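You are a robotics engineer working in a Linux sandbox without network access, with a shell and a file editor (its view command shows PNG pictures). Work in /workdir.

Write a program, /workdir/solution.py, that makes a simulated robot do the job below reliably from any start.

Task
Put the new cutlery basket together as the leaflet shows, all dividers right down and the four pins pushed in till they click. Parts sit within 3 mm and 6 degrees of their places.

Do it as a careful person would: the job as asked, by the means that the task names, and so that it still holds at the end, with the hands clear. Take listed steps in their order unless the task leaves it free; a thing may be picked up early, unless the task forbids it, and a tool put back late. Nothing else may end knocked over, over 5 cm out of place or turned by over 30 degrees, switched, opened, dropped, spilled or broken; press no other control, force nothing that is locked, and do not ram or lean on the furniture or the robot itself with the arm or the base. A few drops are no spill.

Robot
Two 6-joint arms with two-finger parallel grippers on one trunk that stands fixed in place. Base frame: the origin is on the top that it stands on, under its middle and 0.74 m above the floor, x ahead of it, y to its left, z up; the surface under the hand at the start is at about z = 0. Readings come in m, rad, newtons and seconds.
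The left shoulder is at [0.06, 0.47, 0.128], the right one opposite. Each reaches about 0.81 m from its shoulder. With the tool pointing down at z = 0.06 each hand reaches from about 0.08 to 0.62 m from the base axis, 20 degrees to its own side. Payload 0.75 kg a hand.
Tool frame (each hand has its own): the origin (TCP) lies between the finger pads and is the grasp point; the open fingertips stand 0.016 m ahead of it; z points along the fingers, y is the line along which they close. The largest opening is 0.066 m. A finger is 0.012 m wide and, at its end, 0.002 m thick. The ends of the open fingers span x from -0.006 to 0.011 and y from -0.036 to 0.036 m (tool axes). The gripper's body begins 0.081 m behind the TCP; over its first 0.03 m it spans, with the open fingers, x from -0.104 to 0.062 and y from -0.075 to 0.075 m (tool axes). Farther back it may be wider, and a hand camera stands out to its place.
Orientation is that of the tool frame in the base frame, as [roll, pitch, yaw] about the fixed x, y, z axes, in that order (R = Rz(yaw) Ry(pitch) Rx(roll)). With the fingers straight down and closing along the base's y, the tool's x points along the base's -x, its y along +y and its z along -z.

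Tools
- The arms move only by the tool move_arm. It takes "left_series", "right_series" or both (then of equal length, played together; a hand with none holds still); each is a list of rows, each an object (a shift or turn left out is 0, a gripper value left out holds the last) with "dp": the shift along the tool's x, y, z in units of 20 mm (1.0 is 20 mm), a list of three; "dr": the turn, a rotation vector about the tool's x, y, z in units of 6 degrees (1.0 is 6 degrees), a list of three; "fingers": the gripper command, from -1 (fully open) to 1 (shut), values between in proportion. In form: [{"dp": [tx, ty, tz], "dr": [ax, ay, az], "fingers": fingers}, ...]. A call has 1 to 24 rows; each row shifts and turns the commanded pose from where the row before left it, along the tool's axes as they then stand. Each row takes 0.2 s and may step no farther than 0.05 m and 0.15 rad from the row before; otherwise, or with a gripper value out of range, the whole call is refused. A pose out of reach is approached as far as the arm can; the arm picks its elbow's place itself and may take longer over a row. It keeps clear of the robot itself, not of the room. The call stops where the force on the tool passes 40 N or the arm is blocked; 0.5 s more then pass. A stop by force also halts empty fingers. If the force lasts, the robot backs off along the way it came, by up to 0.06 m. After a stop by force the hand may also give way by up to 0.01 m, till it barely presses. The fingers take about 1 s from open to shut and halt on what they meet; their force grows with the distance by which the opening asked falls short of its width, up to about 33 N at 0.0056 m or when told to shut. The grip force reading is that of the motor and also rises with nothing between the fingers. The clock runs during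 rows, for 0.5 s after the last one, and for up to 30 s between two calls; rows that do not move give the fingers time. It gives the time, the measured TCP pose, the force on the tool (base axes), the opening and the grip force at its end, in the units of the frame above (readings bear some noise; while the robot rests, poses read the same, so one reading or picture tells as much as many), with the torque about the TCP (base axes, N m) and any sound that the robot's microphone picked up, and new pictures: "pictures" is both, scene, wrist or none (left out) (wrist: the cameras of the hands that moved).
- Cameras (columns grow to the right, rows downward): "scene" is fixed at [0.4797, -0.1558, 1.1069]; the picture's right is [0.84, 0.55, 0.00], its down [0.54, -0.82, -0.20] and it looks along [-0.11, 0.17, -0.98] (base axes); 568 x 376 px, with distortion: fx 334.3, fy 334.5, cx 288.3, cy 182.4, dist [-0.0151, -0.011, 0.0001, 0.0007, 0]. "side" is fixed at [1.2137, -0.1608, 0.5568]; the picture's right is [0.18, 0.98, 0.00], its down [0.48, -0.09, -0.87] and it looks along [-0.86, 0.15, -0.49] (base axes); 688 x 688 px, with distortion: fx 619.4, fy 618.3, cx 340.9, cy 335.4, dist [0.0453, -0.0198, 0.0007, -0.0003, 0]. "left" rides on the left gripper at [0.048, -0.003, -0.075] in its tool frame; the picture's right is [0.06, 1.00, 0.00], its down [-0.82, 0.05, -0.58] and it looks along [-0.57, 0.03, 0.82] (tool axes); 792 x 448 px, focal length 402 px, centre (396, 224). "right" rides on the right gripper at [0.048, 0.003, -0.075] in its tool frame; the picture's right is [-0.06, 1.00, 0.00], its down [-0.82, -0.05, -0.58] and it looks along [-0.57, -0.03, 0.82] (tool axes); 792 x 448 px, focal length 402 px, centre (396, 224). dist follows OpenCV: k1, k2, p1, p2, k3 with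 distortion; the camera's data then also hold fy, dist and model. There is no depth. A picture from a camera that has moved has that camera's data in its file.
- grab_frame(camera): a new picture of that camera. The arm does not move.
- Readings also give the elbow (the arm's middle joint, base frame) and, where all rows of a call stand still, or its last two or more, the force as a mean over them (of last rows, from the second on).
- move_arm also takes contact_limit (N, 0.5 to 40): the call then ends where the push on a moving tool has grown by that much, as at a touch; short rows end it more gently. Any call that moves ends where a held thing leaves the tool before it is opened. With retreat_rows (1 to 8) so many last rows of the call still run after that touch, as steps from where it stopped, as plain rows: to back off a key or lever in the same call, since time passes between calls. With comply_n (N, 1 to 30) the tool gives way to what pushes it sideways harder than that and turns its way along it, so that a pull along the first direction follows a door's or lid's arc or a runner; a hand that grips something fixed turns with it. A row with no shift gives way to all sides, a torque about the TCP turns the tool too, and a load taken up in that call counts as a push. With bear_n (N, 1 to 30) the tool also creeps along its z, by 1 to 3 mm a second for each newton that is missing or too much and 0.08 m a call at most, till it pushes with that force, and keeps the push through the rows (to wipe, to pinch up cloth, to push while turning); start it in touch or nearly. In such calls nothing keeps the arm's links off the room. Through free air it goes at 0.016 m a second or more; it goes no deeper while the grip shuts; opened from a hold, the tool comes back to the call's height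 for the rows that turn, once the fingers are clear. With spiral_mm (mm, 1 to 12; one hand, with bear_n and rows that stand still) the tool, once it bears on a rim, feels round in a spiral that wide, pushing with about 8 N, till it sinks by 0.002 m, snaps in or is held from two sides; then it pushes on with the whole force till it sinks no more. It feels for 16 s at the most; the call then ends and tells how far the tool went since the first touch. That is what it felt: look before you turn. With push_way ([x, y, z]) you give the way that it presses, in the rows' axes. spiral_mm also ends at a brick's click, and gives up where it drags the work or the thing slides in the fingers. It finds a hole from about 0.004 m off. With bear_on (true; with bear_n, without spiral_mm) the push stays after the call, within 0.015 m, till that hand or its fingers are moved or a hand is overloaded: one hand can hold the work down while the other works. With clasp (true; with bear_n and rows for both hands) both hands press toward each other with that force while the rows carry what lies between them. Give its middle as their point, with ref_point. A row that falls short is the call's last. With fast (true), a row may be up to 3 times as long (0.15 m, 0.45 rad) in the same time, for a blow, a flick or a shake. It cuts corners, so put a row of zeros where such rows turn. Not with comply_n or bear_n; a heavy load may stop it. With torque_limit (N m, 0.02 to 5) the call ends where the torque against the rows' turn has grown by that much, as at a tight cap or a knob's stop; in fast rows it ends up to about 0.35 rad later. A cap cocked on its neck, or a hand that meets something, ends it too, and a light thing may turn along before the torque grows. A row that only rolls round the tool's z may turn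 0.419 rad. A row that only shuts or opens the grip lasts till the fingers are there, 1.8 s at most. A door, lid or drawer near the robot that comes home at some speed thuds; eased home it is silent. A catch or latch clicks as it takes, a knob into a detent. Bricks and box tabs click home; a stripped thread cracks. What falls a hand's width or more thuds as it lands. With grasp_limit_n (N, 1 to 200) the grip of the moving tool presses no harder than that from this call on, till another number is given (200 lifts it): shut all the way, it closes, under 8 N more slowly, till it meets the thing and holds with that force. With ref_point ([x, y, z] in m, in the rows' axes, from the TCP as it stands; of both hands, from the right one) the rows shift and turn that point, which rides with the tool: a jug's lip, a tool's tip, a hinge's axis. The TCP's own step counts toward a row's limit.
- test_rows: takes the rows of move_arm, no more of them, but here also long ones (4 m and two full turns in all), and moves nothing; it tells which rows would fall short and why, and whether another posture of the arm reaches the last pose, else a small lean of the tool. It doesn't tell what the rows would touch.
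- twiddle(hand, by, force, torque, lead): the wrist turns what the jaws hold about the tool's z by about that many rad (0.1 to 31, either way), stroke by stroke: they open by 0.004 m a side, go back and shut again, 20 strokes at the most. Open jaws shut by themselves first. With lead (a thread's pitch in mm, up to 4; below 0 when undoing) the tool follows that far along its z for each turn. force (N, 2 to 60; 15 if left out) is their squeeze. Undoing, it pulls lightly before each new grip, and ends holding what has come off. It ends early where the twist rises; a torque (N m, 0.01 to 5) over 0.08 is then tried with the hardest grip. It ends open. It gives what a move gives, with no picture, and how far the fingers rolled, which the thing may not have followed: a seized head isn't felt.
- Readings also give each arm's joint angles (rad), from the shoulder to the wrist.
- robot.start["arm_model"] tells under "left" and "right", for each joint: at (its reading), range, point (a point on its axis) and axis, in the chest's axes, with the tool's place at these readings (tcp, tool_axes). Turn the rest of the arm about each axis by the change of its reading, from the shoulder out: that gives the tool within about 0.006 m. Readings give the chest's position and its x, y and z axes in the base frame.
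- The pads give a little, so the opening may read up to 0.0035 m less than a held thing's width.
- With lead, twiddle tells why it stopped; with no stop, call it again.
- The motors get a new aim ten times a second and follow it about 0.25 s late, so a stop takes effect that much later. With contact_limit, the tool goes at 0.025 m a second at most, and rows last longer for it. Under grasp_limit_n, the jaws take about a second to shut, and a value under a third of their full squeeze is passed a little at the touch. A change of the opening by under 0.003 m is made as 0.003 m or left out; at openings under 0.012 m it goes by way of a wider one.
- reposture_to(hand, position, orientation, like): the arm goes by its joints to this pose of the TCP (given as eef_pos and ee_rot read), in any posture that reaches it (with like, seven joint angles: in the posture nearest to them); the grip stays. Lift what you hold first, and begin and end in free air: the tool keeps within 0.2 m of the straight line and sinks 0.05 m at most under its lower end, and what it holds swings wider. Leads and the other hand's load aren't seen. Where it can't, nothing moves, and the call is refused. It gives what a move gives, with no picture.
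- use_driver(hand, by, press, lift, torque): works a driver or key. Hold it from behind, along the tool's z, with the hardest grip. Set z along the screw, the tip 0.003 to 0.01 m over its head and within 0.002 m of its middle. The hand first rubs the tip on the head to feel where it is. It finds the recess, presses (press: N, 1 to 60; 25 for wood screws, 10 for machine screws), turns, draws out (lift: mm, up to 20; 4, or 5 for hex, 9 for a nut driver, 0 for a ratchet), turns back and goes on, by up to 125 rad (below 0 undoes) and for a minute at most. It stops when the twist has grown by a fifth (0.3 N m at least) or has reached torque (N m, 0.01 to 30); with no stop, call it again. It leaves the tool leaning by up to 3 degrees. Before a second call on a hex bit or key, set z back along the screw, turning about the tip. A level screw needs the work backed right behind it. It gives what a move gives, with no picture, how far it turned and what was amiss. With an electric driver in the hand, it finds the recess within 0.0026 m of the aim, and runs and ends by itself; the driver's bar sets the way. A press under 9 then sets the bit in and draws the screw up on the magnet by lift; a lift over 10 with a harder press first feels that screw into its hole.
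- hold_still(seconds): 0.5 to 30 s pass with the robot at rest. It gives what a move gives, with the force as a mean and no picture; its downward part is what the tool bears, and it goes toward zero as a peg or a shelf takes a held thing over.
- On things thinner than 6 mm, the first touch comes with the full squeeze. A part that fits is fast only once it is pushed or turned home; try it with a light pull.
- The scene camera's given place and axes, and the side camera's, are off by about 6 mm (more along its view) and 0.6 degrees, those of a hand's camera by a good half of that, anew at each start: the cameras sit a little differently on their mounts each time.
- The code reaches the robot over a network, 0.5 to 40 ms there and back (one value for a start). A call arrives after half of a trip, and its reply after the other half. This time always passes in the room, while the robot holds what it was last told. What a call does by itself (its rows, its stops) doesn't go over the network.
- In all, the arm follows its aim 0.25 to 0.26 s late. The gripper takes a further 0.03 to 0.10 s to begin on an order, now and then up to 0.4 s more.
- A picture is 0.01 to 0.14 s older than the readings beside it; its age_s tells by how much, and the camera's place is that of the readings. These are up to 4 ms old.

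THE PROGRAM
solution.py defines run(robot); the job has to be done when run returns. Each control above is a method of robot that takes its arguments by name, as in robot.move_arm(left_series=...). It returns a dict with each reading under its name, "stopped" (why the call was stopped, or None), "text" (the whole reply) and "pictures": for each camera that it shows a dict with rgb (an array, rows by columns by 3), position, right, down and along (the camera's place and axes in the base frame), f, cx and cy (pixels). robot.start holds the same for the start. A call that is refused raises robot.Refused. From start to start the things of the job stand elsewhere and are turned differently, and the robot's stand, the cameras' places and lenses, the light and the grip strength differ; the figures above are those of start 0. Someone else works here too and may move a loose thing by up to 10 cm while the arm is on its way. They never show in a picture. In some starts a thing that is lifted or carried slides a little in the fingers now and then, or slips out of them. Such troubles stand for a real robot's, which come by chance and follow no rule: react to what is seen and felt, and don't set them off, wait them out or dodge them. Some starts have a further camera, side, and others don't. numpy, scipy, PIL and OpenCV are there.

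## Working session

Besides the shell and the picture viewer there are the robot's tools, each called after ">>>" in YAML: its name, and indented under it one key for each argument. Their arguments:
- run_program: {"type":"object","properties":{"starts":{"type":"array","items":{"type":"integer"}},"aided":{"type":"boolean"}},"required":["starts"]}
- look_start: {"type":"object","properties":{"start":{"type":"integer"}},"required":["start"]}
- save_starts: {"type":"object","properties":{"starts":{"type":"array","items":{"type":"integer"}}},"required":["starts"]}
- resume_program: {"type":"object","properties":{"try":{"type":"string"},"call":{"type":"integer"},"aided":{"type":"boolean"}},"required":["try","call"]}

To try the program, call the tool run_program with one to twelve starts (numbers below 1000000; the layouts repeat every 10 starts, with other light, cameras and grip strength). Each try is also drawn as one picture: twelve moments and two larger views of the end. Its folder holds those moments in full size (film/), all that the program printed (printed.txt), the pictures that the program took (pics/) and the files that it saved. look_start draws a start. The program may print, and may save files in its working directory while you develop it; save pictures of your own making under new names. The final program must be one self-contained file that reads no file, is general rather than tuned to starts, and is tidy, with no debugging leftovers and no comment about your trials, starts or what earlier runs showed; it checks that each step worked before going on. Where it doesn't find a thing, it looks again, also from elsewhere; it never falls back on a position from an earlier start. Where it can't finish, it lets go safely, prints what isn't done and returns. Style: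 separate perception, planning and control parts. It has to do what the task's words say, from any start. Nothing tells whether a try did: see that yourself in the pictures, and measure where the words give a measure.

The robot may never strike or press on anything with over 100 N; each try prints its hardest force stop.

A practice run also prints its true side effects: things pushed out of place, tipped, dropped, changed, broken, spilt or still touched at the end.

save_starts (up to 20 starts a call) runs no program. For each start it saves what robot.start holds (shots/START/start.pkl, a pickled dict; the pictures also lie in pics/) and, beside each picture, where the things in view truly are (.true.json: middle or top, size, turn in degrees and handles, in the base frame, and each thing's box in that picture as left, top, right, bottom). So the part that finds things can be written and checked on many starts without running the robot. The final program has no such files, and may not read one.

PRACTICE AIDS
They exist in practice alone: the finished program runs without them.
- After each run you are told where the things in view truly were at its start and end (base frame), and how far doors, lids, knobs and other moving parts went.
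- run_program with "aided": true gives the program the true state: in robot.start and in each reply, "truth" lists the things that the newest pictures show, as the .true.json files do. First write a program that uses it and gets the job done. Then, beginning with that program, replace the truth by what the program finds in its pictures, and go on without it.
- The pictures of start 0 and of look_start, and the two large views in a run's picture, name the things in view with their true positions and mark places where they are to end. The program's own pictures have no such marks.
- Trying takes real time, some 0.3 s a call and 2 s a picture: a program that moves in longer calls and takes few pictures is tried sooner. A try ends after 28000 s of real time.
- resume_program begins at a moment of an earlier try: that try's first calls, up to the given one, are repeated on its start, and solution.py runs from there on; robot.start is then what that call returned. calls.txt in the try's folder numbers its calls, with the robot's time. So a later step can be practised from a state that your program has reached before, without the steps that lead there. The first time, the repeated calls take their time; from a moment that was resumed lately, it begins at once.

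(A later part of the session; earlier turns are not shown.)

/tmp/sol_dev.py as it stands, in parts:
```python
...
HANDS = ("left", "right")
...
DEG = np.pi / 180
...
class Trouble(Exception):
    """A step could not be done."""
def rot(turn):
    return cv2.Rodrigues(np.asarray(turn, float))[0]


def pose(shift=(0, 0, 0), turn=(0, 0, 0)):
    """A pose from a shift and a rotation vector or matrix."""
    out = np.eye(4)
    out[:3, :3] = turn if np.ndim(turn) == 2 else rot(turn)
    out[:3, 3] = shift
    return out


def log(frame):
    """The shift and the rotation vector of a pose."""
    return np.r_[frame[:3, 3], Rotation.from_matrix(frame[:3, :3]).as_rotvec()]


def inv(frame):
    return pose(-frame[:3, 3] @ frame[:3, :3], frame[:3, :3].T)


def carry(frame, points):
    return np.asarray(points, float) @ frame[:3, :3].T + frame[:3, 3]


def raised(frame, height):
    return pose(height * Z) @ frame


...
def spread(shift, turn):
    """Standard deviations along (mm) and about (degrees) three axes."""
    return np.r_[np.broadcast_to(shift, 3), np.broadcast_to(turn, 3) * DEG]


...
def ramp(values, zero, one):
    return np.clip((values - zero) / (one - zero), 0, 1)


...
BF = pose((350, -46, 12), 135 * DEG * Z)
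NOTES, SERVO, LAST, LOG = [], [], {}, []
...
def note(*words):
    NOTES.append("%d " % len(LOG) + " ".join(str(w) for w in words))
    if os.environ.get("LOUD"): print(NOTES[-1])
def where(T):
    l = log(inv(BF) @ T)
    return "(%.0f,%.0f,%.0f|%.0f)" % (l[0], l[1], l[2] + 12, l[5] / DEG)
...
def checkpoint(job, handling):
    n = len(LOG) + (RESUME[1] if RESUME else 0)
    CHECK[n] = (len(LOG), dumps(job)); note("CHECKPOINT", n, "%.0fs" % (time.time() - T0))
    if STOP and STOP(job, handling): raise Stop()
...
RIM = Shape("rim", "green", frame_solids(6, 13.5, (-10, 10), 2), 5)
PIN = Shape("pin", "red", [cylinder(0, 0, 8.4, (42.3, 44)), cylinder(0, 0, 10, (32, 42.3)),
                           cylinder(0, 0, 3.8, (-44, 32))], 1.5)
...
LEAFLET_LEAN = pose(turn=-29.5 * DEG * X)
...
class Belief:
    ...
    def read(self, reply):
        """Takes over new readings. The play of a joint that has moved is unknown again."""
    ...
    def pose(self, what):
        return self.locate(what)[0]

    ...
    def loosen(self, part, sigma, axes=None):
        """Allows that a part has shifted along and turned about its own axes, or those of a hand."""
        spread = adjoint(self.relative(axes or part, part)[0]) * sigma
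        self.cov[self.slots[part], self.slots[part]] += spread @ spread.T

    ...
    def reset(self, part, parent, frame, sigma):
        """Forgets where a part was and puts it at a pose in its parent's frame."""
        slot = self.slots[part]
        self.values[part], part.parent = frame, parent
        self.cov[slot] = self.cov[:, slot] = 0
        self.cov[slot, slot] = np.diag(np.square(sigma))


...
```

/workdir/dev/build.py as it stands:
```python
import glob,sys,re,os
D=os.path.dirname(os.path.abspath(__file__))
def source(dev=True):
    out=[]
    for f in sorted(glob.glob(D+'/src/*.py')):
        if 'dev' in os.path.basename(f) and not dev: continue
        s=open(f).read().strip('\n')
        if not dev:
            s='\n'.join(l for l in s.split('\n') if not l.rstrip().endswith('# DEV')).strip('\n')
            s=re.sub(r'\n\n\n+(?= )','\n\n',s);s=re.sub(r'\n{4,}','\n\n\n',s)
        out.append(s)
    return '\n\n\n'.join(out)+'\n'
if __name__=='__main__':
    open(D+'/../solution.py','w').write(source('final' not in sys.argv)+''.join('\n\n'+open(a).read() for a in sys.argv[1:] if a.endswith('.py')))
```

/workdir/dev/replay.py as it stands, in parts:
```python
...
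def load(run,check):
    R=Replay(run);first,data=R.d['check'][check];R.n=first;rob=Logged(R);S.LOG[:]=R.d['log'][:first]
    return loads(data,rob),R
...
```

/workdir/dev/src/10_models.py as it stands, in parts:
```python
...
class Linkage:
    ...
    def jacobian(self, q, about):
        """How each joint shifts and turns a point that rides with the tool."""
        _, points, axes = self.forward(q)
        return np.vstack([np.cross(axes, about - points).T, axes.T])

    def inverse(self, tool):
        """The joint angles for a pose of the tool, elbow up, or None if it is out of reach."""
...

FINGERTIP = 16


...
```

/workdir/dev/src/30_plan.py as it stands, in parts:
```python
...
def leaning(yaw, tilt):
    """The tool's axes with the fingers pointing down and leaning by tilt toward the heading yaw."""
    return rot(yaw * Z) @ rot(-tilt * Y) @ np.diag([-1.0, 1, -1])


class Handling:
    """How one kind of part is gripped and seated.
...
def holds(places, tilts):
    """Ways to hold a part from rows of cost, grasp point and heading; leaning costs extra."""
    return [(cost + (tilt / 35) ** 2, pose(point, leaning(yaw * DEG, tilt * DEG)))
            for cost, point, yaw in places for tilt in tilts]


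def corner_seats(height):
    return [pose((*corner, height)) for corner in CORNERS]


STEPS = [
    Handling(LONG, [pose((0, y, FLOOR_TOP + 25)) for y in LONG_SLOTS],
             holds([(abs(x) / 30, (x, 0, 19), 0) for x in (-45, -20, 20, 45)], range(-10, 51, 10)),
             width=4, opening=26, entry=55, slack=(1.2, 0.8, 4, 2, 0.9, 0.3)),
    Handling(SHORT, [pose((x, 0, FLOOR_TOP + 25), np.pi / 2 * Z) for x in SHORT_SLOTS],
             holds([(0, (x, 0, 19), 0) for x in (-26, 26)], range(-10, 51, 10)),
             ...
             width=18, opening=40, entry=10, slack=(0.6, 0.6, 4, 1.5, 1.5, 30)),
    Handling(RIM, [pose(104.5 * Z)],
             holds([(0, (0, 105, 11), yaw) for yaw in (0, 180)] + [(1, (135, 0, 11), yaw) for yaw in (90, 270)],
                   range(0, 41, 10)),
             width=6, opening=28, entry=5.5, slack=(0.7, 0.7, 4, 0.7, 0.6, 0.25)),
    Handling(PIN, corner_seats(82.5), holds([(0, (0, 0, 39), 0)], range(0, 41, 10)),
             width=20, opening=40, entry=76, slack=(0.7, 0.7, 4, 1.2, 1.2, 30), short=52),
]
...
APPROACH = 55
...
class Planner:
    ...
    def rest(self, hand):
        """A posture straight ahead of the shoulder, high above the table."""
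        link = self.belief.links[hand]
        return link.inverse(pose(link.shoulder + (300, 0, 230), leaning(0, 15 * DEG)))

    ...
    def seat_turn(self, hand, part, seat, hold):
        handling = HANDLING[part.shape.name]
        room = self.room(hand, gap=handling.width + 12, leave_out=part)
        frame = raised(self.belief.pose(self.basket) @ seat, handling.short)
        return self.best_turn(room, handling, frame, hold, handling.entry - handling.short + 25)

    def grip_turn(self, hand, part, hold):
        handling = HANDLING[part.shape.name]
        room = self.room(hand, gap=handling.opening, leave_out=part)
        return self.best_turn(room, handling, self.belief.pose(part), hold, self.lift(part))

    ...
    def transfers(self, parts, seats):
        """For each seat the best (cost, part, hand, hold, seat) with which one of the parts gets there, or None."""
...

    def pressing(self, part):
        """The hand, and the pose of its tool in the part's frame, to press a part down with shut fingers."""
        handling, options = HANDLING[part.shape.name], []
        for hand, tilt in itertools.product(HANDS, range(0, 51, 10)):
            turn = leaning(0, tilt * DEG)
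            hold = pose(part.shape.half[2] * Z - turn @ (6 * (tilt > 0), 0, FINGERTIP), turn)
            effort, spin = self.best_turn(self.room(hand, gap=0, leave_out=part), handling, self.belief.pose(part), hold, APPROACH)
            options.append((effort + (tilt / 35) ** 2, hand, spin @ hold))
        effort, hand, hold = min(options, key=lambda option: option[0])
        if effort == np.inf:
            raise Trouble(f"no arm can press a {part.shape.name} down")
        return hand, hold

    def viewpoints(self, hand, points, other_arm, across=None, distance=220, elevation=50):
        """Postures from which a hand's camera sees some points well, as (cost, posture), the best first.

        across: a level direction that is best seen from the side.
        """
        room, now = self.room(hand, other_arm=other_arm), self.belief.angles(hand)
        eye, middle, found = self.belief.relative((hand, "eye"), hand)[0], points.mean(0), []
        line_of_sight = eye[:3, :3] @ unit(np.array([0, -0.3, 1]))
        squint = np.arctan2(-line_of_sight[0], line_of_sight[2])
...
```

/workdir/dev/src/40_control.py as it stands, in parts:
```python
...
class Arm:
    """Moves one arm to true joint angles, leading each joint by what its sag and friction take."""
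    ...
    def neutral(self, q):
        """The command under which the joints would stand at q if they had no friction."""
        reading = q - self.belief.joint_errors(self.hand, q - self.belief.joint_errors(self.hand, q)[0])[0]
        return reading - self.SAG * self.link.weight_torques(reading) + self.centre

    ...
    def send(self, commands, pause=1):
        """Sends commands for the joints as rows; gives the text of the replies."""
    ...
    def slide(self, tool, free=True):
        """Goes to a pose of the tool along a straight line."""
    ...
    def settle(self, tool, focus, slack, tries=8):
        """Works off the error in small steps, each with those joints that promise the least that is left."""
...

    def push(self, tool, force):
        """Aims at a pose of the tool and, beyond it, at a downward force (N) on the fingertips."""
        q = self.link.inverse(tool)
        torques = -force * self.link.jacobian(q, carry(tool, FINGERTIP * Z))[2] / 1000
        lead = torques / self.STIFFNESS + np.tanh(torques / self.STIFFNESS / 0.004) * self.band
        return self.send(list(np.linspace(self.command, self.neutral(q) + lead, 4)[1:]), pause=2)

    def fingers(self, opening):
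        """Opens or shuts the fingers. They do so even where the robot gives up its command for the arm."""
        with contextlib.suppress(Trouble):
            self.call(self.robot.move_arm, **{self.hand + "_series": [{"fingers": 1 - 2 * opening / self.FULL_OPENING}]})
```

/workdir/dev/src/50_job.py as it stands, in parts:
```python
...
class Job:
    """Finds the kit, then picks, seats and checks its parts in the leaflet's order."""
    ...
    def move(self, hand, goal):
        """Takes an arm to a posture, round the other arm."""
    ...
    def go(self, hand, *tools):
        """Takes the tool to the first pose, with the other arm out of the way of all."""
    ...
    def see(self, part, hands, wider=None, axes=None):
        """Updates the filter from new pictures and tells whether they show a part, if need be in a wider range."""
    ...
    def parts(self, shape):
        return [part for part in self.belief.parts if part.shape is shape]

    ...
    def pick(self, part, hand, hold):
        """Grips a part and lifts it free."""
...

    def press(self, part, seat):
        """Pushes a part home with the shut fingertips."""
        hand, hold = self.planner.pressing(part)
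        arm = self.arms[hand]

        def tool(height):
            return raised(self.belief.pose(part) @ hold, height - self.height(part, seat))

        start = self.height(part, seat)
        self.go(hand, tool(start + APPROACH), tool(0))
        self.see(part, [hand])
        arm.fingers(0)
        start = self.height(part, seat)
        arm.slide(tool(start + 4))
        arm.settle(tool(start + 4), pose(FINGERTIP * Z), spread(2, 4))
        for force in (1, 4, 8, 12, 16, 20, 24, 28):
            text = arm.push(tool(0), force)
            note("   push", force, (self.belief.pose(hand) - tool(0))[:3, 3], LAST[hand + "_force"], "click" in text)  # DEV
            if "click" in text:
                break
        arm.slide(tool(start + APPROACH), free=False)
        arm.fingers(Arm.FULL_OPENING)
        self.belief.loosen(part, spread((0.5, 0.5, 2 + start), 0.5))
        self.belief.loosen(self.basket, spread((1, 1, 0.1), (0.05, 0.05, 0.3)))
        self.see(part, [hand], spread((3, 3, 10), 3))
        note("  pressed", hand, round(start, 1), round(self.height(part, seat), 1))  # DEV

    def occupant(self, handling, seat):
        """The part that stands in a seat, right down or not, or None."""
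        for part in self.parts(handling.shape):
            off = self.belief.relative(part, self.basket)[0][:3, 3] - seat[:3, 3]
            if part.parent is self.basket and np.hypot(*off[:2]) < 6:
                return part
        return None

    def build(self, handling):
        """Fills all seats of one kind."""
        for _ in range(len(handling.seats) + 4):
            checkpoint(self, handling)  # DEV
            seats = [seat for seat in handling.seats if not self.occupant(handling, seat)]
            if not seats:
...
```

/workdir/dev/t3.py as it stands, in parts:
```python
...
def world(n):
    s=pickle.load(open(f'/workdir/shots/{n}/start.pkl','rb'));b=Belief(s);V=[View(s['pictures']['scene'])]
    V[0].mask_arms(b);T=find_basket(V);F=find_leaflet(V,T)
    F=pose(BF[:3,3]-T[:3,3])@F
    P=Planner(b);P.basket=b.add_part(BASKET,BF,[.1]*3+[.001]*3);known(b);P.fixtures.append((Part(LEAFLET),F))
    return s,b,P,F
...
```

View /tmp/m.png

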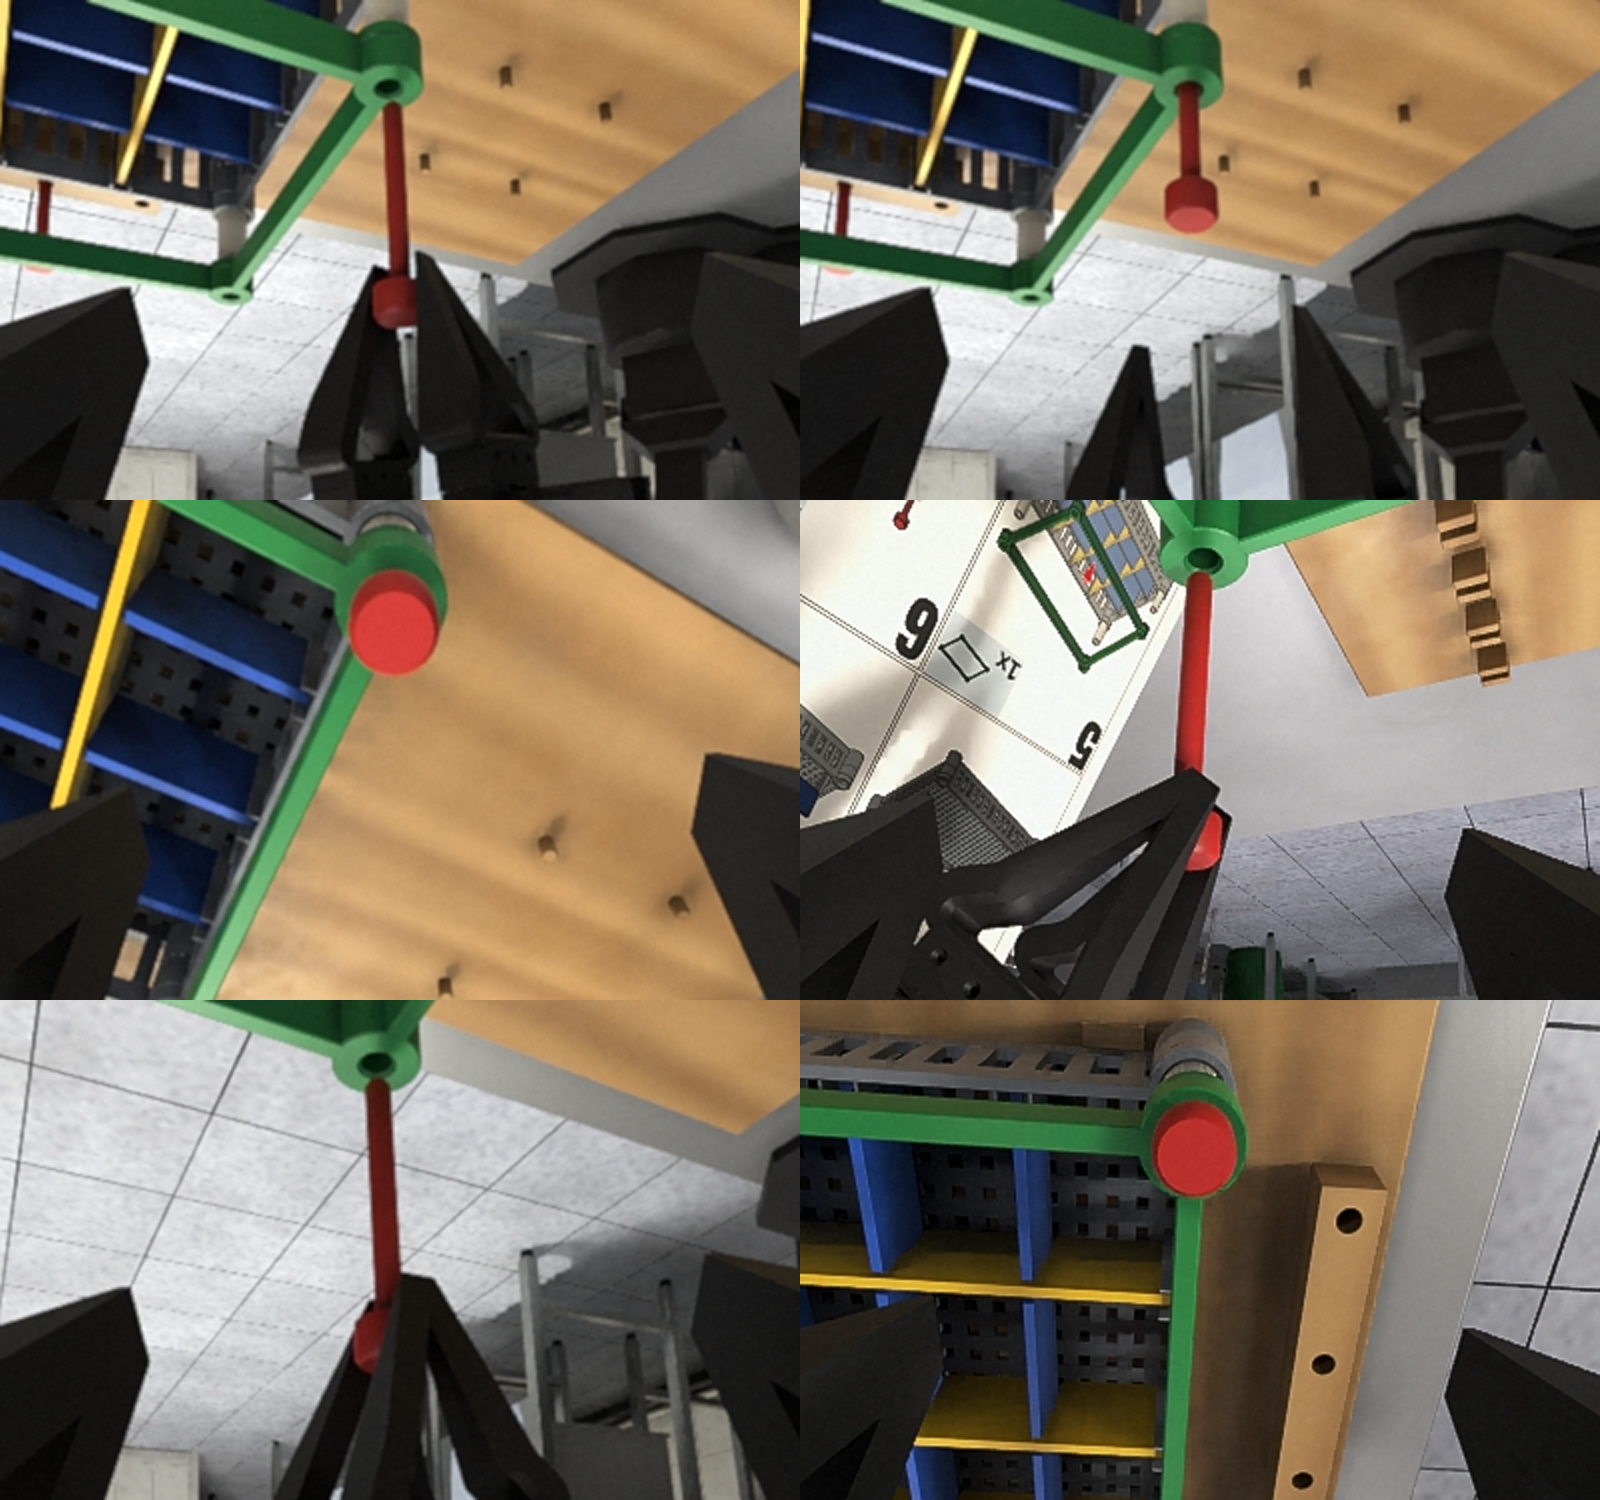

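```bash
cd /workdir; python3 - <<'E'
p='dev/src/30_plan.py';s=open(p).read()
s=s.replace("holds([(0, (0, 0, 39), 0)], range(0, 41, 10))","holds([(0, (0, 0, 39), 0)], range(0, 81, 10))")
s=s.replace("Handling(RIM, [pose(104.5 * Z)],","Handling(RIM, [pose(104 * Z)],").replace("entry=5.5,","entry=6,").replace("corner_seats(82.5)","corner_seats(82)")
open(p,'w').write(s)
E
cd dev; cat > /tmp/a.py <<'E'
import sys;sys.path.insert(0,'/workdir/dev')
from t3 import *
for n in (0,1,7,9,2,3,4,6,8,15):
    if not os.path.exists(f'/workdir/shots/{n}/start.pkl'): print('no',n);continue
    s,b,P,F=world(n);print('start',n,where(F@inv(LEAFLET_LEAN)))
    for H in STEPS[:4]:
        for p,seat in zip([p for p in b.parts if p.shape is H.shape],H.seats): b.reset(p,P.basket,seat,[.1]*3+[.001]*3)
    H=STEPS[4];pins=[p for p in b.parts if p.shape is PIN]
    for p in pins:
        others=[o for o in pins if o is not p]
        R=P.transfers([p],H.seats[1:3])
        print('  ',where(b.pose(p)),[r and '%s %.1f t%.0f'%(r[2][0],r[0],np.degrees(np.arccos(-r[3][2,2]))) for r in R])
E
ls ../shots; time python3 /tmp/a.py
```

```text
0
1
10
13
14
15
16
18
2
3
4
6
7
8
9
start 0 (-22,215,0|11)
   (-90,-165,56|0) [None, None]
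   (-30,-165,56|0) [None, 'l 6.1 t60']
   (30,-165,56|0) ['l 11.3 t80', 'l 5.8 t60']
   (90,-165,56|0) ['l 10.8 t80', 'l 5.6 t60']
start 1 (11,215,0|10)
   (-90,-165,56|0) [None, None]
   (-30,-165,56|0) [None, 'l 6.1 t60']
   (30,-165,56|0) ['l 11.3 t80', 'l 5.8 t60']
   (90,-165,56|0) ['l 10.8 t80', 'l 5.6 t60']
start 7 (-26,203,0|6)
   (-90,-165,56|0) [None, None]
   (-30,-165,56|0) [None, 'l 6.1 t60']
   (30,-165,56|0) ['l 11.3 t80', 'l 5.8 t60']
   (90,-165,56|0) ['l 10.8 t80', 'l 5.6 t60']
start 9 (1,215,0|-2)
   (-90,-165,56|0) [None, None]
   (-30,-165,56|0) [None, 'l 6.1 t60']
   (30,-165,56|0) ['l 10.3 t80', 'l 5.8 t60']
   (90,-165,56|0) ['l 9.9 t80', 'l 5.6 t60']
start 2 (-45,165,0|3)
   (-90,-165,56|0) [None, None]
   (-30,-165,56|0) ['r 4.0 t40', 'r 3.9 t40']
   (30,-165,56|0) ['r 4.1 t40', 'r 3.9 t40']
   (90,-165,56|0) ['l 10.8 t80', 'l 5.6 t60']
start 3 (-110,158,0|4)
   (-90,-165,56|0) [None, None]
   (-30,-165,56|0) ['r 4.0 t40', 'r 3.9 t40']
   (30,-165,56|0) ['r 4.1 t40', 'r 3.9 t40']
   (90,-165,56|0) ['l 10.8 t80', 'l 5.6 t60']
start 4 (-90,174,0|-4)
   (-90,-165,56|0) [None, None]
   (-30,-165,56|0) ['r 4.0 t40', 'r 3.9 t40']
   (30,-165,56|0) ['l 11.3 t80', 'l 5.8 t60']
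   (90,-165,56|0) ['l 10.8 t80', 'l 5.6 t60']
start 6 (-30,181,0|2)
   (-90,-165,56|0) [None, None]
   (-30,-165,56|0) ['r 4.0 t40', 'r 3.9 t40']
   (30,-165,56|0) ['l 11.3 t80', 'l 5.8 t60']
   (90,-165,56|0) ['l 10.8 t80', 'l 5.6 t60']
start 8 (-63,179,0|7)
   (-90,-165,56|0) [None, None]
   (-30,-165,56|0) ['r 4.0 t40', 'r 3.9 t40']
   (30,-165,56|0) ['l 11.3 t80', 'l 5.8 t60']
   (90,-165,56|0) ['l 10.8 t80', 'l 5.6 t60']
start 15 (-73,164,0|0)
   (-90,-165,56|0) [None, None]
   (-30,-165,56|0) ['r 4.0 t40', 'r 3.9 t40']
   (30,-165,56|0) ['r 4.1 t40', 'r 3.9 t40']
   (90,-165,56|0) ['l 9.9 t80', 'l 5.6 t60']
real	0m39.593s
user	0m34.503s
sys	0m0.272s
```

```bash
cd /workdir; python3 - <<'E'
p='dev/src/30_plan.py';s=open(p).read()
a=s.index("    def pressing(self, part):");b=s.index("    def viewpoints(")
s=s[:a]+'''    def pressing(self, part, spot, height):
        """The hand and the pose of its tool with which the shut fingertips bear on a spot, coming from a height."""
        options = []
        for hand, tilt in itertools.product(HANDS, range(0, 51, 10)):
            room = self.room(hand, gap=0, leave_out=part)
            for yaw in range(0, 360, 15):
                turn = leaning(yaw * DEG, tilt * DEG)
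                tool = pose(spot - turn @ (FINGER_WIDTH / 2 * (tilt > 0), 0, FINGERTIP), turn)
                options.append((room.effort([tool, raised(tool, height + APPROACH)]) + (tilt / 25) ** 2, hand, tool))
        effort, hand, tool = min(options, key=lambda option: option[0])
        if effort == np.inf:
            raise Trouble(f"no arm can press a {part.shape.name} down")
        return hand, tool

'''+s[b:]
s=s.replace("slack=(0.7, 0.7, 4, 1.2, 1.2, 30), short=52","slack=(0.9, 0.9, 4, 1.2, 1.2, 30), short=52")
open(p,'w').write(s)
p='dev/src/10_models.py';s=open(p).read()
s=s.replace("FINGERTIP = 16\n","FINGERTIP, FINGER_WIDTH = 16, 12\n");open(p,'w').write(s)
p='dev/src/40_control.py';s=open(p).read()
a=s.index("    def push(self");b=s.index("    def fingers(")
s=s[:a]+'''    def push(self, tool, force):
        """Aims at a pose of the tool and, beyond it, at a force (N, base axes) on the fingertips."""
        q = self.link.inverse(tool)
        torques = force @ self.link.jacobian(q, carry(tool, FINGERTIP * Z))[:3] / 1000
        lead = torques / self.STIFFNESS + np.tanh(torques / self.STIFFNESS / 0.004) * self.band
        return self.send(list(np.linspace(self.command, self.neutral(q) + lead, 3)[1:]), pause=2)

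'''+s[b:]
open(p,'w').write(s)
p='dev/src/50_job.py';s=open(p).read()
a=s.index("    def press(self");b=s.index("    def occupant(")
s=s[:a]+'''    def press(self, part, seat):
        """Pushes a part home with the shut fingertips, and rocks it where it catches."""
        top = part.shape.half[2] * Z

        def spot():
            return carry(self.belief.pose(self.basket) @ seat, top)

        planned = spot()
        hand, home = self.planner.pressing(part, planned, self.height(part, seat))
        arm = self.arms[hand]
        note("  press", hand, "tilt", round(np.arccos(-home[2, 2]) / DEG))  # DEV
        self.go(hand, raised(home, self.height(part, seat) + APPROACH), home)
        self.see(part, [hand])
        arm.fingers(0)
        home, way = pose(spot() - planned) @ home, carry(self.belief.pose(part), top) - spot()
        tip = pose(carry(inv(home), spot()))

        def tool(height, aside=0):
            return pose(np.r_[way[:2] * ramp(height, 10, max(way[2], 11)), height] + aside) @ home

        def height():
            return (self.belief.pose(hand) @ tip)[2, 3] - spot()[2]

        arm.slide(tool(way[2] + 4))
        arm.settle(tool(way[2] + 4), tip, spread((1.2, 1.2, 3), 4))
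        force, rocks, aside = 2, 0, 0
        for _ in range(45):
            before = height()
            aim = max(before - 8, -1)
            text = arm.push(tool(aim, aside), -force * Z)
            note("   push", round(force), (self.belief.pose(hand) @ tip)[:3, 3] - spot(), LAST[hand + "_force"])  # DEV
            if "snap" in text or "click" in text:
                break
            force += np.clip(0.6 * (height() - aim) + 1.5 * (before - height() < 1), -2, 4)
            if force + height() - aim > 32:
                aside = rot(rocks * 2.4 * Z) @ X * (2 + 0.3 * rocks)
                force, rocks = 12, rocks + 1
                arm.push(tool(height() - 1), -2 * Z)
                arm.slide(tool(height() - 2, aside), free=False)
                note("   rock", aside, (self.belief.pose(hand) @ tip)[:3, 3] - spot(), LAST[hand + "_force"])  # DEV
        reached = height()
        arm.push(tool(reached), 0 * Z)
        arm.slide(tool(reached + APPROACH), free=False)
        arm.fingers(Arm.FULL_OPENING)
        self.belief.reset(part, self.basket, raised(seat, reached), spread((1, 1, 2), 1))
        self.belief.loosen(self.basket, spread((1, 1, 0.1), (0.05, 0.05, 0.3)))
        self.see(part, [hand], spread((3, 3, 6), 3))
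        note("  pressed", hand, way, round(reached, 1), round(self.height(part, seat), 1))  # DEV

'''+s[b:]
open(p,'w').write(s)
E
cat > /tmp/x.py <<'E'
RESUME=("012_start2",559)
def work(self):
    H=STEPS[4]
    self.press(self.occupant(H,H.seats[0]),H.seats[0])
    checkpoint(self,H)
    loose=sorted([p for p in self.parts(PIN) if p.parent is None],key=lambda p:-(inv(BF)@self.belief.pose(p))[0,3])
    for k,p in zip((1,2,3),loose):
        seat=H.seats[k]
        hands=HANDS
        globals()["HANDS_"]=None
        best=None
        for cost,hold in H.holds:
            e=self.planner.seat_turn("left",p,seat,hold)[0]
            if np.isfinite(e):
                g,turn=self.planner.grip_turn("left",p,hold)
                if best is None or cost+e+g<best[0]: best=(cost+e+g,turn@hold)
        hold=best[1];hand="left";part=p
        note(part.shape.name, hand, where(self.belief.pose(part)), "->", seat[:2, 3], "tilt", round(np.arccos(-hold[2, 2]) / DEG))
        self.pick(part, hand, hold)
        self.seat(hand, part, seat)
        checkpoint(self,H)
        self.press(part, seat)
        checkpoint(self,H)
    for hand in HANDS:
        self.move(hand, self.planner.rest(hand))
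Job.work=work
E
python3 dev/build.py /tmp/x.py
```

```text
(no output)
```

>>> resume_program:
  try: "012_start2"
  call: 559

```text
start 2: the program ran to its end; ended at 1058 s after 245 calls; force stops 0; side effects: none; picture: runs/013_start2/film.png
truly, at the start (base frame, m): long divider middle [0.506, -0.159, 0.037], turned -135.0 degrees; long divider middle [0.535, -0.189, 0.037], turned -135.0 degrees; long divider middle [0.565, -0.219, 0.037], turned -135.0 degrees; short divider middle [0.595, -0.248, 0.037], turned -135.0 degrees; short divider middle [0.624, -0.278, 0.037], turned -135.0 degrees; short divider middle [0.654, -0.308, 0.037], turned -135.0 degrees; basket rim middle [0.161, 0.186, 0.022], turned -135.0 degrees; corner post middle [0.221, 0.193, 0.037], turned 135.0 degrees; corner post middle [0.154, 0.126, 0.037], turned 135.0 degrees; corner post middle [0.167, 0.246, 0.037], turned 135.0 degrees; corner post middle [0.1, 0.179, 0.037], turned 135.0 degrees; locking pin middle [0.53, 0.007, 0.056], turned 135.0 degrees; locking pin middle [0.488, 0.049, 0.056], turned 135.0 degrees; locking pin middle [0.445, 0.092, 0.056], turned 135.0 degrees; locking pin middle [0.403, 0.134, 0.056], turned 135.0 degrees; cutlery basket leaflet middle [0.197, -0.266, 0.133], turned 139.0 degrees
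truly, at the end (base frame, m): long divider middle [0.386, -0.01, 0.042], turned -45.0 degrees; long divider middle [0.35, -0.046, 0.042], turned -45.0 degrees; long divider middle [0.314, -0.083, 0.042], turned -45.0 degrees; short divider middle [0.398, -0.093, 0.042], turned -135.0 degrees; short divider middle [0.351, -0.046, 0.042], turned -135.0 degrees; short divider middle [0.303, 0.001, 0.042], turned -135.0 degrees; basket rim middle [0.35, -0.046, 0.116], turned -45.0 degrees; corner post middle [0.329, 0.124, 0.087], turned 148.0 degrees; corner post middle [0.372, -0.216, 0.087], turned 79.0 degrees; corner post middle [0.18, -0.025, 0.087], turned 124.0 degrees; corner post middle [0.52, -0.066, 0.087], turned -35.0 degrees; locking pin middle [0.328, 0.124, 0.094], turned 149.0 degrees; locking pin middle [0.52, -0.067, 0.094], turned 180.0 degrees; locking pin middle [0.372, -0.216, 0.094], turned -149.0 degrees; locking pin middle [0.18, -0.025, 0.094], turned 118.0 degrees; cutlery basket leaflet middle [0.197, -0.266, 0.133], turned 139.0 degrees
243   move right 28 (-307,293,358|-21) 
245 calls 52 pictures 778 s
```

```bash
cd /workdir; cut -c1-150 runs/013_start2/notes.txt | grep -v "  move" | sed 's/\] ba.*/]/' | head -170
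```

```text
0   press right tilt 0
2    see r pi [0.85]
6    settle 2 [ 0.2 -0.1 -0.1 -0.1  0.1  0. ]
7    push 2 [-1.3 -1.1 10.6] [0.6, 1.8, 3.4]
8    push 3 [-1.1  0.2  7.7] [0.0, 4.8, 12.0]
9    push 6 [-1.2 -0.4  2.9] [0.4, 3.1, 12.4]
10 !! ['heard: snap']
10    push 8 [-1.6 -0.9 -0.3] [-0.4, -2.3, 9.4]
14    see r pi [0.76]
14   pressed right [-0.2 -2.1 13.6] -0.3 -0.7
14 CHECKPOINT 573 189s
14 pin left (27,-166,56|-136) -> [-135.  105.] tilt 80
18    see l pi [0.87]
23    settle 3 [ 0.3  0.3 -0.3 -0.4  0.2 -0.3]
24    see l pi [0.75]
28    settle 4 [ 0.3  0.3 -0.  -0.7  0.   0.1]
29   gripped 16.4 [ 0.1  0.  -0.2  0.8  0.1 -0.1]
35   watch right 2.0
38    see rl pi [0.78, 0.67]
38    off [ -5.7   3.4 106.9   0.2   1.3   0. ] [0.7 0.2 0.9 0.2 0.4 1. ] hold [ 0.4  0.2 -0.9  0.  -0.5 -0.2]
47    settle 7 [ 1.4  0.2 -0.1 -0.2 -0.4  0. ]
49    see rl pi [0.86, 0.6]
49    off [-1.4  0.7 83.7 -0.3  0.9 -0.4] [0.6 0.2 0.9 0.2 0.4 1. ] hold [ 0.4  0.2 -1.   0.  -0.3 -0.3]
51    settle 2 [-0.6 -0.2  0.1 -0.3 -0.1  0. ]
52    entered 3.0
54    see rl pi [0.83, 0.61]
54    off [-1.2  0.1 80.4 -0.1  1.2 -0.5] [0.7 0.2 1.  0.2 0.4 1.4] hold [ 0.5  0.2 -1.  -0.1 -0.1 -0.3]
57    see rl pi [0.82, 0.54]
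57    off [-1.5 -0.8 95.7  0.5  1.4 -0.5] [0.7 0.2 0.9 0.2 0.4 1.7] hold [ 0.9  0.2 -1.6 -0.1 -0.7 -0.3]
64    settle 6 [-0.2 -0.2 -0.   0.1 -0.   0. ]
66    see rl pi [0.82, 0.54]
66    off [ 0.2  0.8 82.6 -0.6  0.6 -1.1] [0.6 0.2 0.9 0.2 0.4 1.7] hold [ 0.9  0.2 -1.5 -0.2 -0.5 -0.3]
67    entered -8.6
69    see rl pi [0.76, 0.49]
69    off [-1.3 -0.2 67.1 -0.2 -0.4 -0.9] [1.  0.3 1.  0.4 0.8 2. ] hold [ 1.   0.1 -2.  -0.2 -0.4 -0.3]
70    lowered 53.8 [0.8, -0.3, 1.9]
71    lowered 49.6 [1.4, -2.7, 4.0]
76    see rl pi [0.84, 0.9]
76   seated [-1.3 -0.2 45.1 -0.9  1.9 -0.8]
76 CHECKPOINT 635 335s
76   press right tilt 0
81    see r pi [0.74]
84    settle 1 [ 0.2  0.2 -0.2 -0.1  0.1  0.1]
85    push 2 [-1.8  3.2 37.4] [4.5, 4.5, 7.4]
86    push 2 [-0.7  4.2 35.4] [4.2, 4.9, 13.8]
87    push 5 [-0.9  3.3 34.3] [-2.0, 1.0, 15.7]
88    push 9 [-1.8  2.  26. ] [2.1, 1.6, 13.9]
89    push 9 [-1.8  1.4 17.7] [0.4, 1.6, 14.1]
90    push 9 [-1.5  1.2  9.7] [1.3, 1.9, 14.5]
91    push 9 [-1.1  1.   2.4] [1.2, 2.1, 13.9]
92 !! ['heard: snap']
92    push 9 [-1.   0.8 -0.7] [2.2, 3.1, 13.8]
96    see r pi [0.74]
96   pressed right [-0.4  2.8 42.5] -0.7 -0.0
96 CHECKPOINT 655 419s
96 pin left (-33,-166,56|-134) -> [-135. -105.] tilt 60
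100    see l pi [0.85]
106    settle 4 [ 0.1  0.5 -0.2 -0.3 -0.1  0. ]
107    see l pi [0.71]
107    settle 0 [-0.4  0.4  0.1 -0.5 -0.1 -0.1]
108   gripped 17.1 [ 0.1 -0.2 -0.1  0.6  0.1  0.1]
110   watch right 1.5
113    see rl pi [0.98, 0.8]
113    off [ -2.8   0.1 103.6  -0.3  -0.7   0.3] [0.9 0.3 1.2 0.2 0.3 0.9] hold [ 0.2  0.3 -0.4  0.7 -0.1 -0.3]
119    settle 5 [-0.4  0.   0.1 -0.   0.2  0. ]
121    see rl pi [0.91, 0.8]
121    off [-0.6  0.2 81.9 -0.6 -0.2 -0.4] [0.9 0.3 1.2 0.2 0.3 0.9] hold [ 0.3  0.2 -0.5  0.7 -0.1 -0.3]
122    entered -0.3
124    see rl pi [0.88, 0.82]
124    off [-1.7 -1.6 76.4 -1.1  0.1 -0.4] [0.9 0.3 1.3 0.2 0.3 1.2] hold [ 0.1  0.2 -0.1  0.7  0.  -0.3]
127    see rl pi [0.96, 0.82]
127    off [-1.2 -0.2 92.4 -1.1 -0.1 -0.3] [0.9 0.3 1.1 0.2 0.3 1.4] hold [ 0.1  0.2 -0.3  0.8 -0.4 -0.3]
135    settle 7 [ 0.7 -0.6 -0.1 -0.1 -0.2 -0. ]
137    see rl pi [0.9, 0.8]
137    off [-1.1  0.9 82.5 -0.7  0.3  0.2] [0.9 0.2 1.2 0.2 0.3 1.4] hold [ 0.2  0.2 -0.2  0.8 -0.2 -0.3]
138    entered -4.2
140    see rl pi [0.83, 0.81]
140    off [-0.5 -0.3 72.1 -0.1 -0.2  0.3] [0.9 0.3 1.4 0.3 0.3 1.6] hold [ 0.2  0.3 -0.3  1.  -0.2 -0.3]
141    lowered 59.8 [2.0, -2.6, 4.4]
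142    lowered 49.3 [1.1, -2.0, 4.3]
147    see rl pi [0.88, 0.88]
147   seated [ 0.   0.3 47.2 -1.   1.2  0.2]
147 CHECKPOINT 706 510s
147   press right tilt 30
151    see r pi [0.5] 
156    settle 3 [ 0.1 -0.1  0.4  0.  -0.   0. ]
157    push 2 [ 0.8  2.1 45.2] [6.9, 5.7, 5.8]
158    push 3 [ 0.4  1.6 40.3] [7.9, 7.4, 8.7]
159    push 4 [-0.4  1.4 38.2] [7.7, 8.0, 12.9]
160    push 8 [-0.5 -0.6 37.4] [0.7, 0.5, 13.7]
161    push 12 [-2.  -2.  36.7] [-3.6, -2.9, 14.2]
162    push 16 [-2.8 -3.2 33.7] [3.1, 2.4, 19.7]
163    push 19 [-4.5 -6.5 20.8] [4.2, 4.8, 20.3]
164    push 17 [-4.7 -6.1 10.1] [3.0, 3.5, 20.2]
165    push 15 [-4.3 -5.7  3.2] [-3.2, -1.2, 18.1]
166 !! ['heard: snap']
166    push 16 [-4.  -5.8  0.7] [7.9, 4.2, 20.9]
170    see r pi [0.93] pi8
170   pressed right [ 0.1  1.5 47.2] 0.7 -0.2
170 CHECKPOINT 729 595s
170 pin left (-93,-166,56|-139) -> [ 135. -105.] tilt 40
176    see l pi [0.81]
183    settle 5 [ 0.2  0.5 -0.2 -0.3 -0.1 -0.1]
184    see l pi [0.88]
186    settle 2 [ 0.1  0.3 -0.4 -0.3 -0.1  0.4]
187   gripped 17.1 [-0.6 -0.7  0.8  0.6  0.1 -0.5]
189   watch right 1.9
193    see rl pi [0.95, 0.87]
193    off [ -2.6  -0.2 101.6  -0.3  -1.6   1.1] [0.2 0.2 0.2 0.2 0.2 0.7] hold [-0.3  0.4  0.5  1.5  0.7 -0.4]
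202    settle 7 [ 2.6  0.8  0.   0.6 -0.3 -0. ]
204    see rl pi [0.89, 0.78]
204    off [-3.1  0.4 82.4 -2.2 -0.   0.8] [0.1 0.2 0.2 0.2 0.1 0.7] hold [-0.1  0.3  0.4  1.4  1.2 -0.3]
212    settle 7 [ 0.1  0.1  0.2  0.4  0.2 -0. ]
214    see rl pi [0.89, 0.75]
214    off [-0.8  1.  82.  -1.4 -0.8  0.5] [0.1 0.2 0.2 0.2 0.1 0.7] hold [-0.1  0.3  0.4  1.5  1.2 -0.4]
215    entered -9.2
217    see rl pi [0.85, 0.75]
217    off [ 0.   0.1 67.2  0.7 -0.2  0.7] [0.1 0.2 0.2 0.3 0.2 1. ] hold [-0.1  0.3  0.4  1.7  1.  -0.5]
218    lowered 55.2 [-0.6, -1.8, 3.5]
219    lowered 49.5 [0.6, 0.6, 4.7]
224    see rl pi [0.92, 0.8]
224   seated [-0.2  1.1 46.3 -0.5  0.1  0.3]
224 CHECKPOINT 783 694s
224   press left tilt 0
226    see l pi [0.79]
229    settle 1 [ 0.   0.1 -0.1 -0.1  0.  -0. ]
230    push 2 [-0.2  0.9 44.5] [2.8, -4.5, 7.7]
231    push 3 [-0.2  0.6 39.2] [0.3, -1.9, 7.6]
232    push 5 [ 0.4  0.1 36.8] [-0.8, -0.3, 14.0]
233    push 8 [ 0.3  0.1 32.6] [0.1, -2.6, 16.8]
234    push 11 [-0.2  0.6 26.8] [1.9, -0.6, 16.6]
235    push 12 [-0.1  0.5 19.9] [1.7, -2.2, 16.6]
236    push 13 [ 0.   0.3 13. ] [2.4, -3.0, 17.5]
237    push 13 [-0.1  0.2  5.4] [1.0, -1.8, 16.7]
238 !! ['heard: snap']
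238    push 14 [-0.1  0.3  0.8] [2.6, -4.1, 20.2]
242    see l pi [0.8]
242   pressed left [-0.3  1.2 46.4] 0.8 0.1
242 CHECKPOINT 801 767s
```

```bash
cd /workdir
cp -r dev/src /tmp/src_ctx4; python3 - <<'E'
import pickle
d=pickle.load(open('/workdir/runs/013_start2/log.pkl','rb'))
n,k,r=d['log'][9];print([x for x in r if not x.startswith(('left_','right_'))]);print(r['text'][-200:]); print({x:r[x] for x in r if x in('sound','sounds','heard')})
print(d['start'].keys())
E
```

```text
['stopped', 'text', 't', "right joints allow a turn about the tool's z of", 'chest position', 'chest axes', 'heard', 'pictures']
139, 0.388]
right joints allow a turn about the tool's z of: [2.967, -2.967]
chest position: [-0.0001, 0.0002, 0.128]
chest axes: [[1.0, 0.0, 0.0001], [0.0, 1.0, 0.0], [-0.0001, 0.0, 1.0]]
heard: snap
{'heard': 'snap'}
dict_keys(['stopped', 'text', 't', 'left_eef_pos', 'left_ee_rot', 'left_force', 'left_moment', 'left_finger_gap', 'left_grip_force', 'left_joint angles', 'left_elbow', 'right_eef_pos', 'right_ee_rot', 'right_force', 'right_moment', 'right_finger_gap', 'right_grip_force', 'right_joint angles', 'right_elbow', 'chest position', 'chest axes', 'taken', 'pictures', 'arm_model'])
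```

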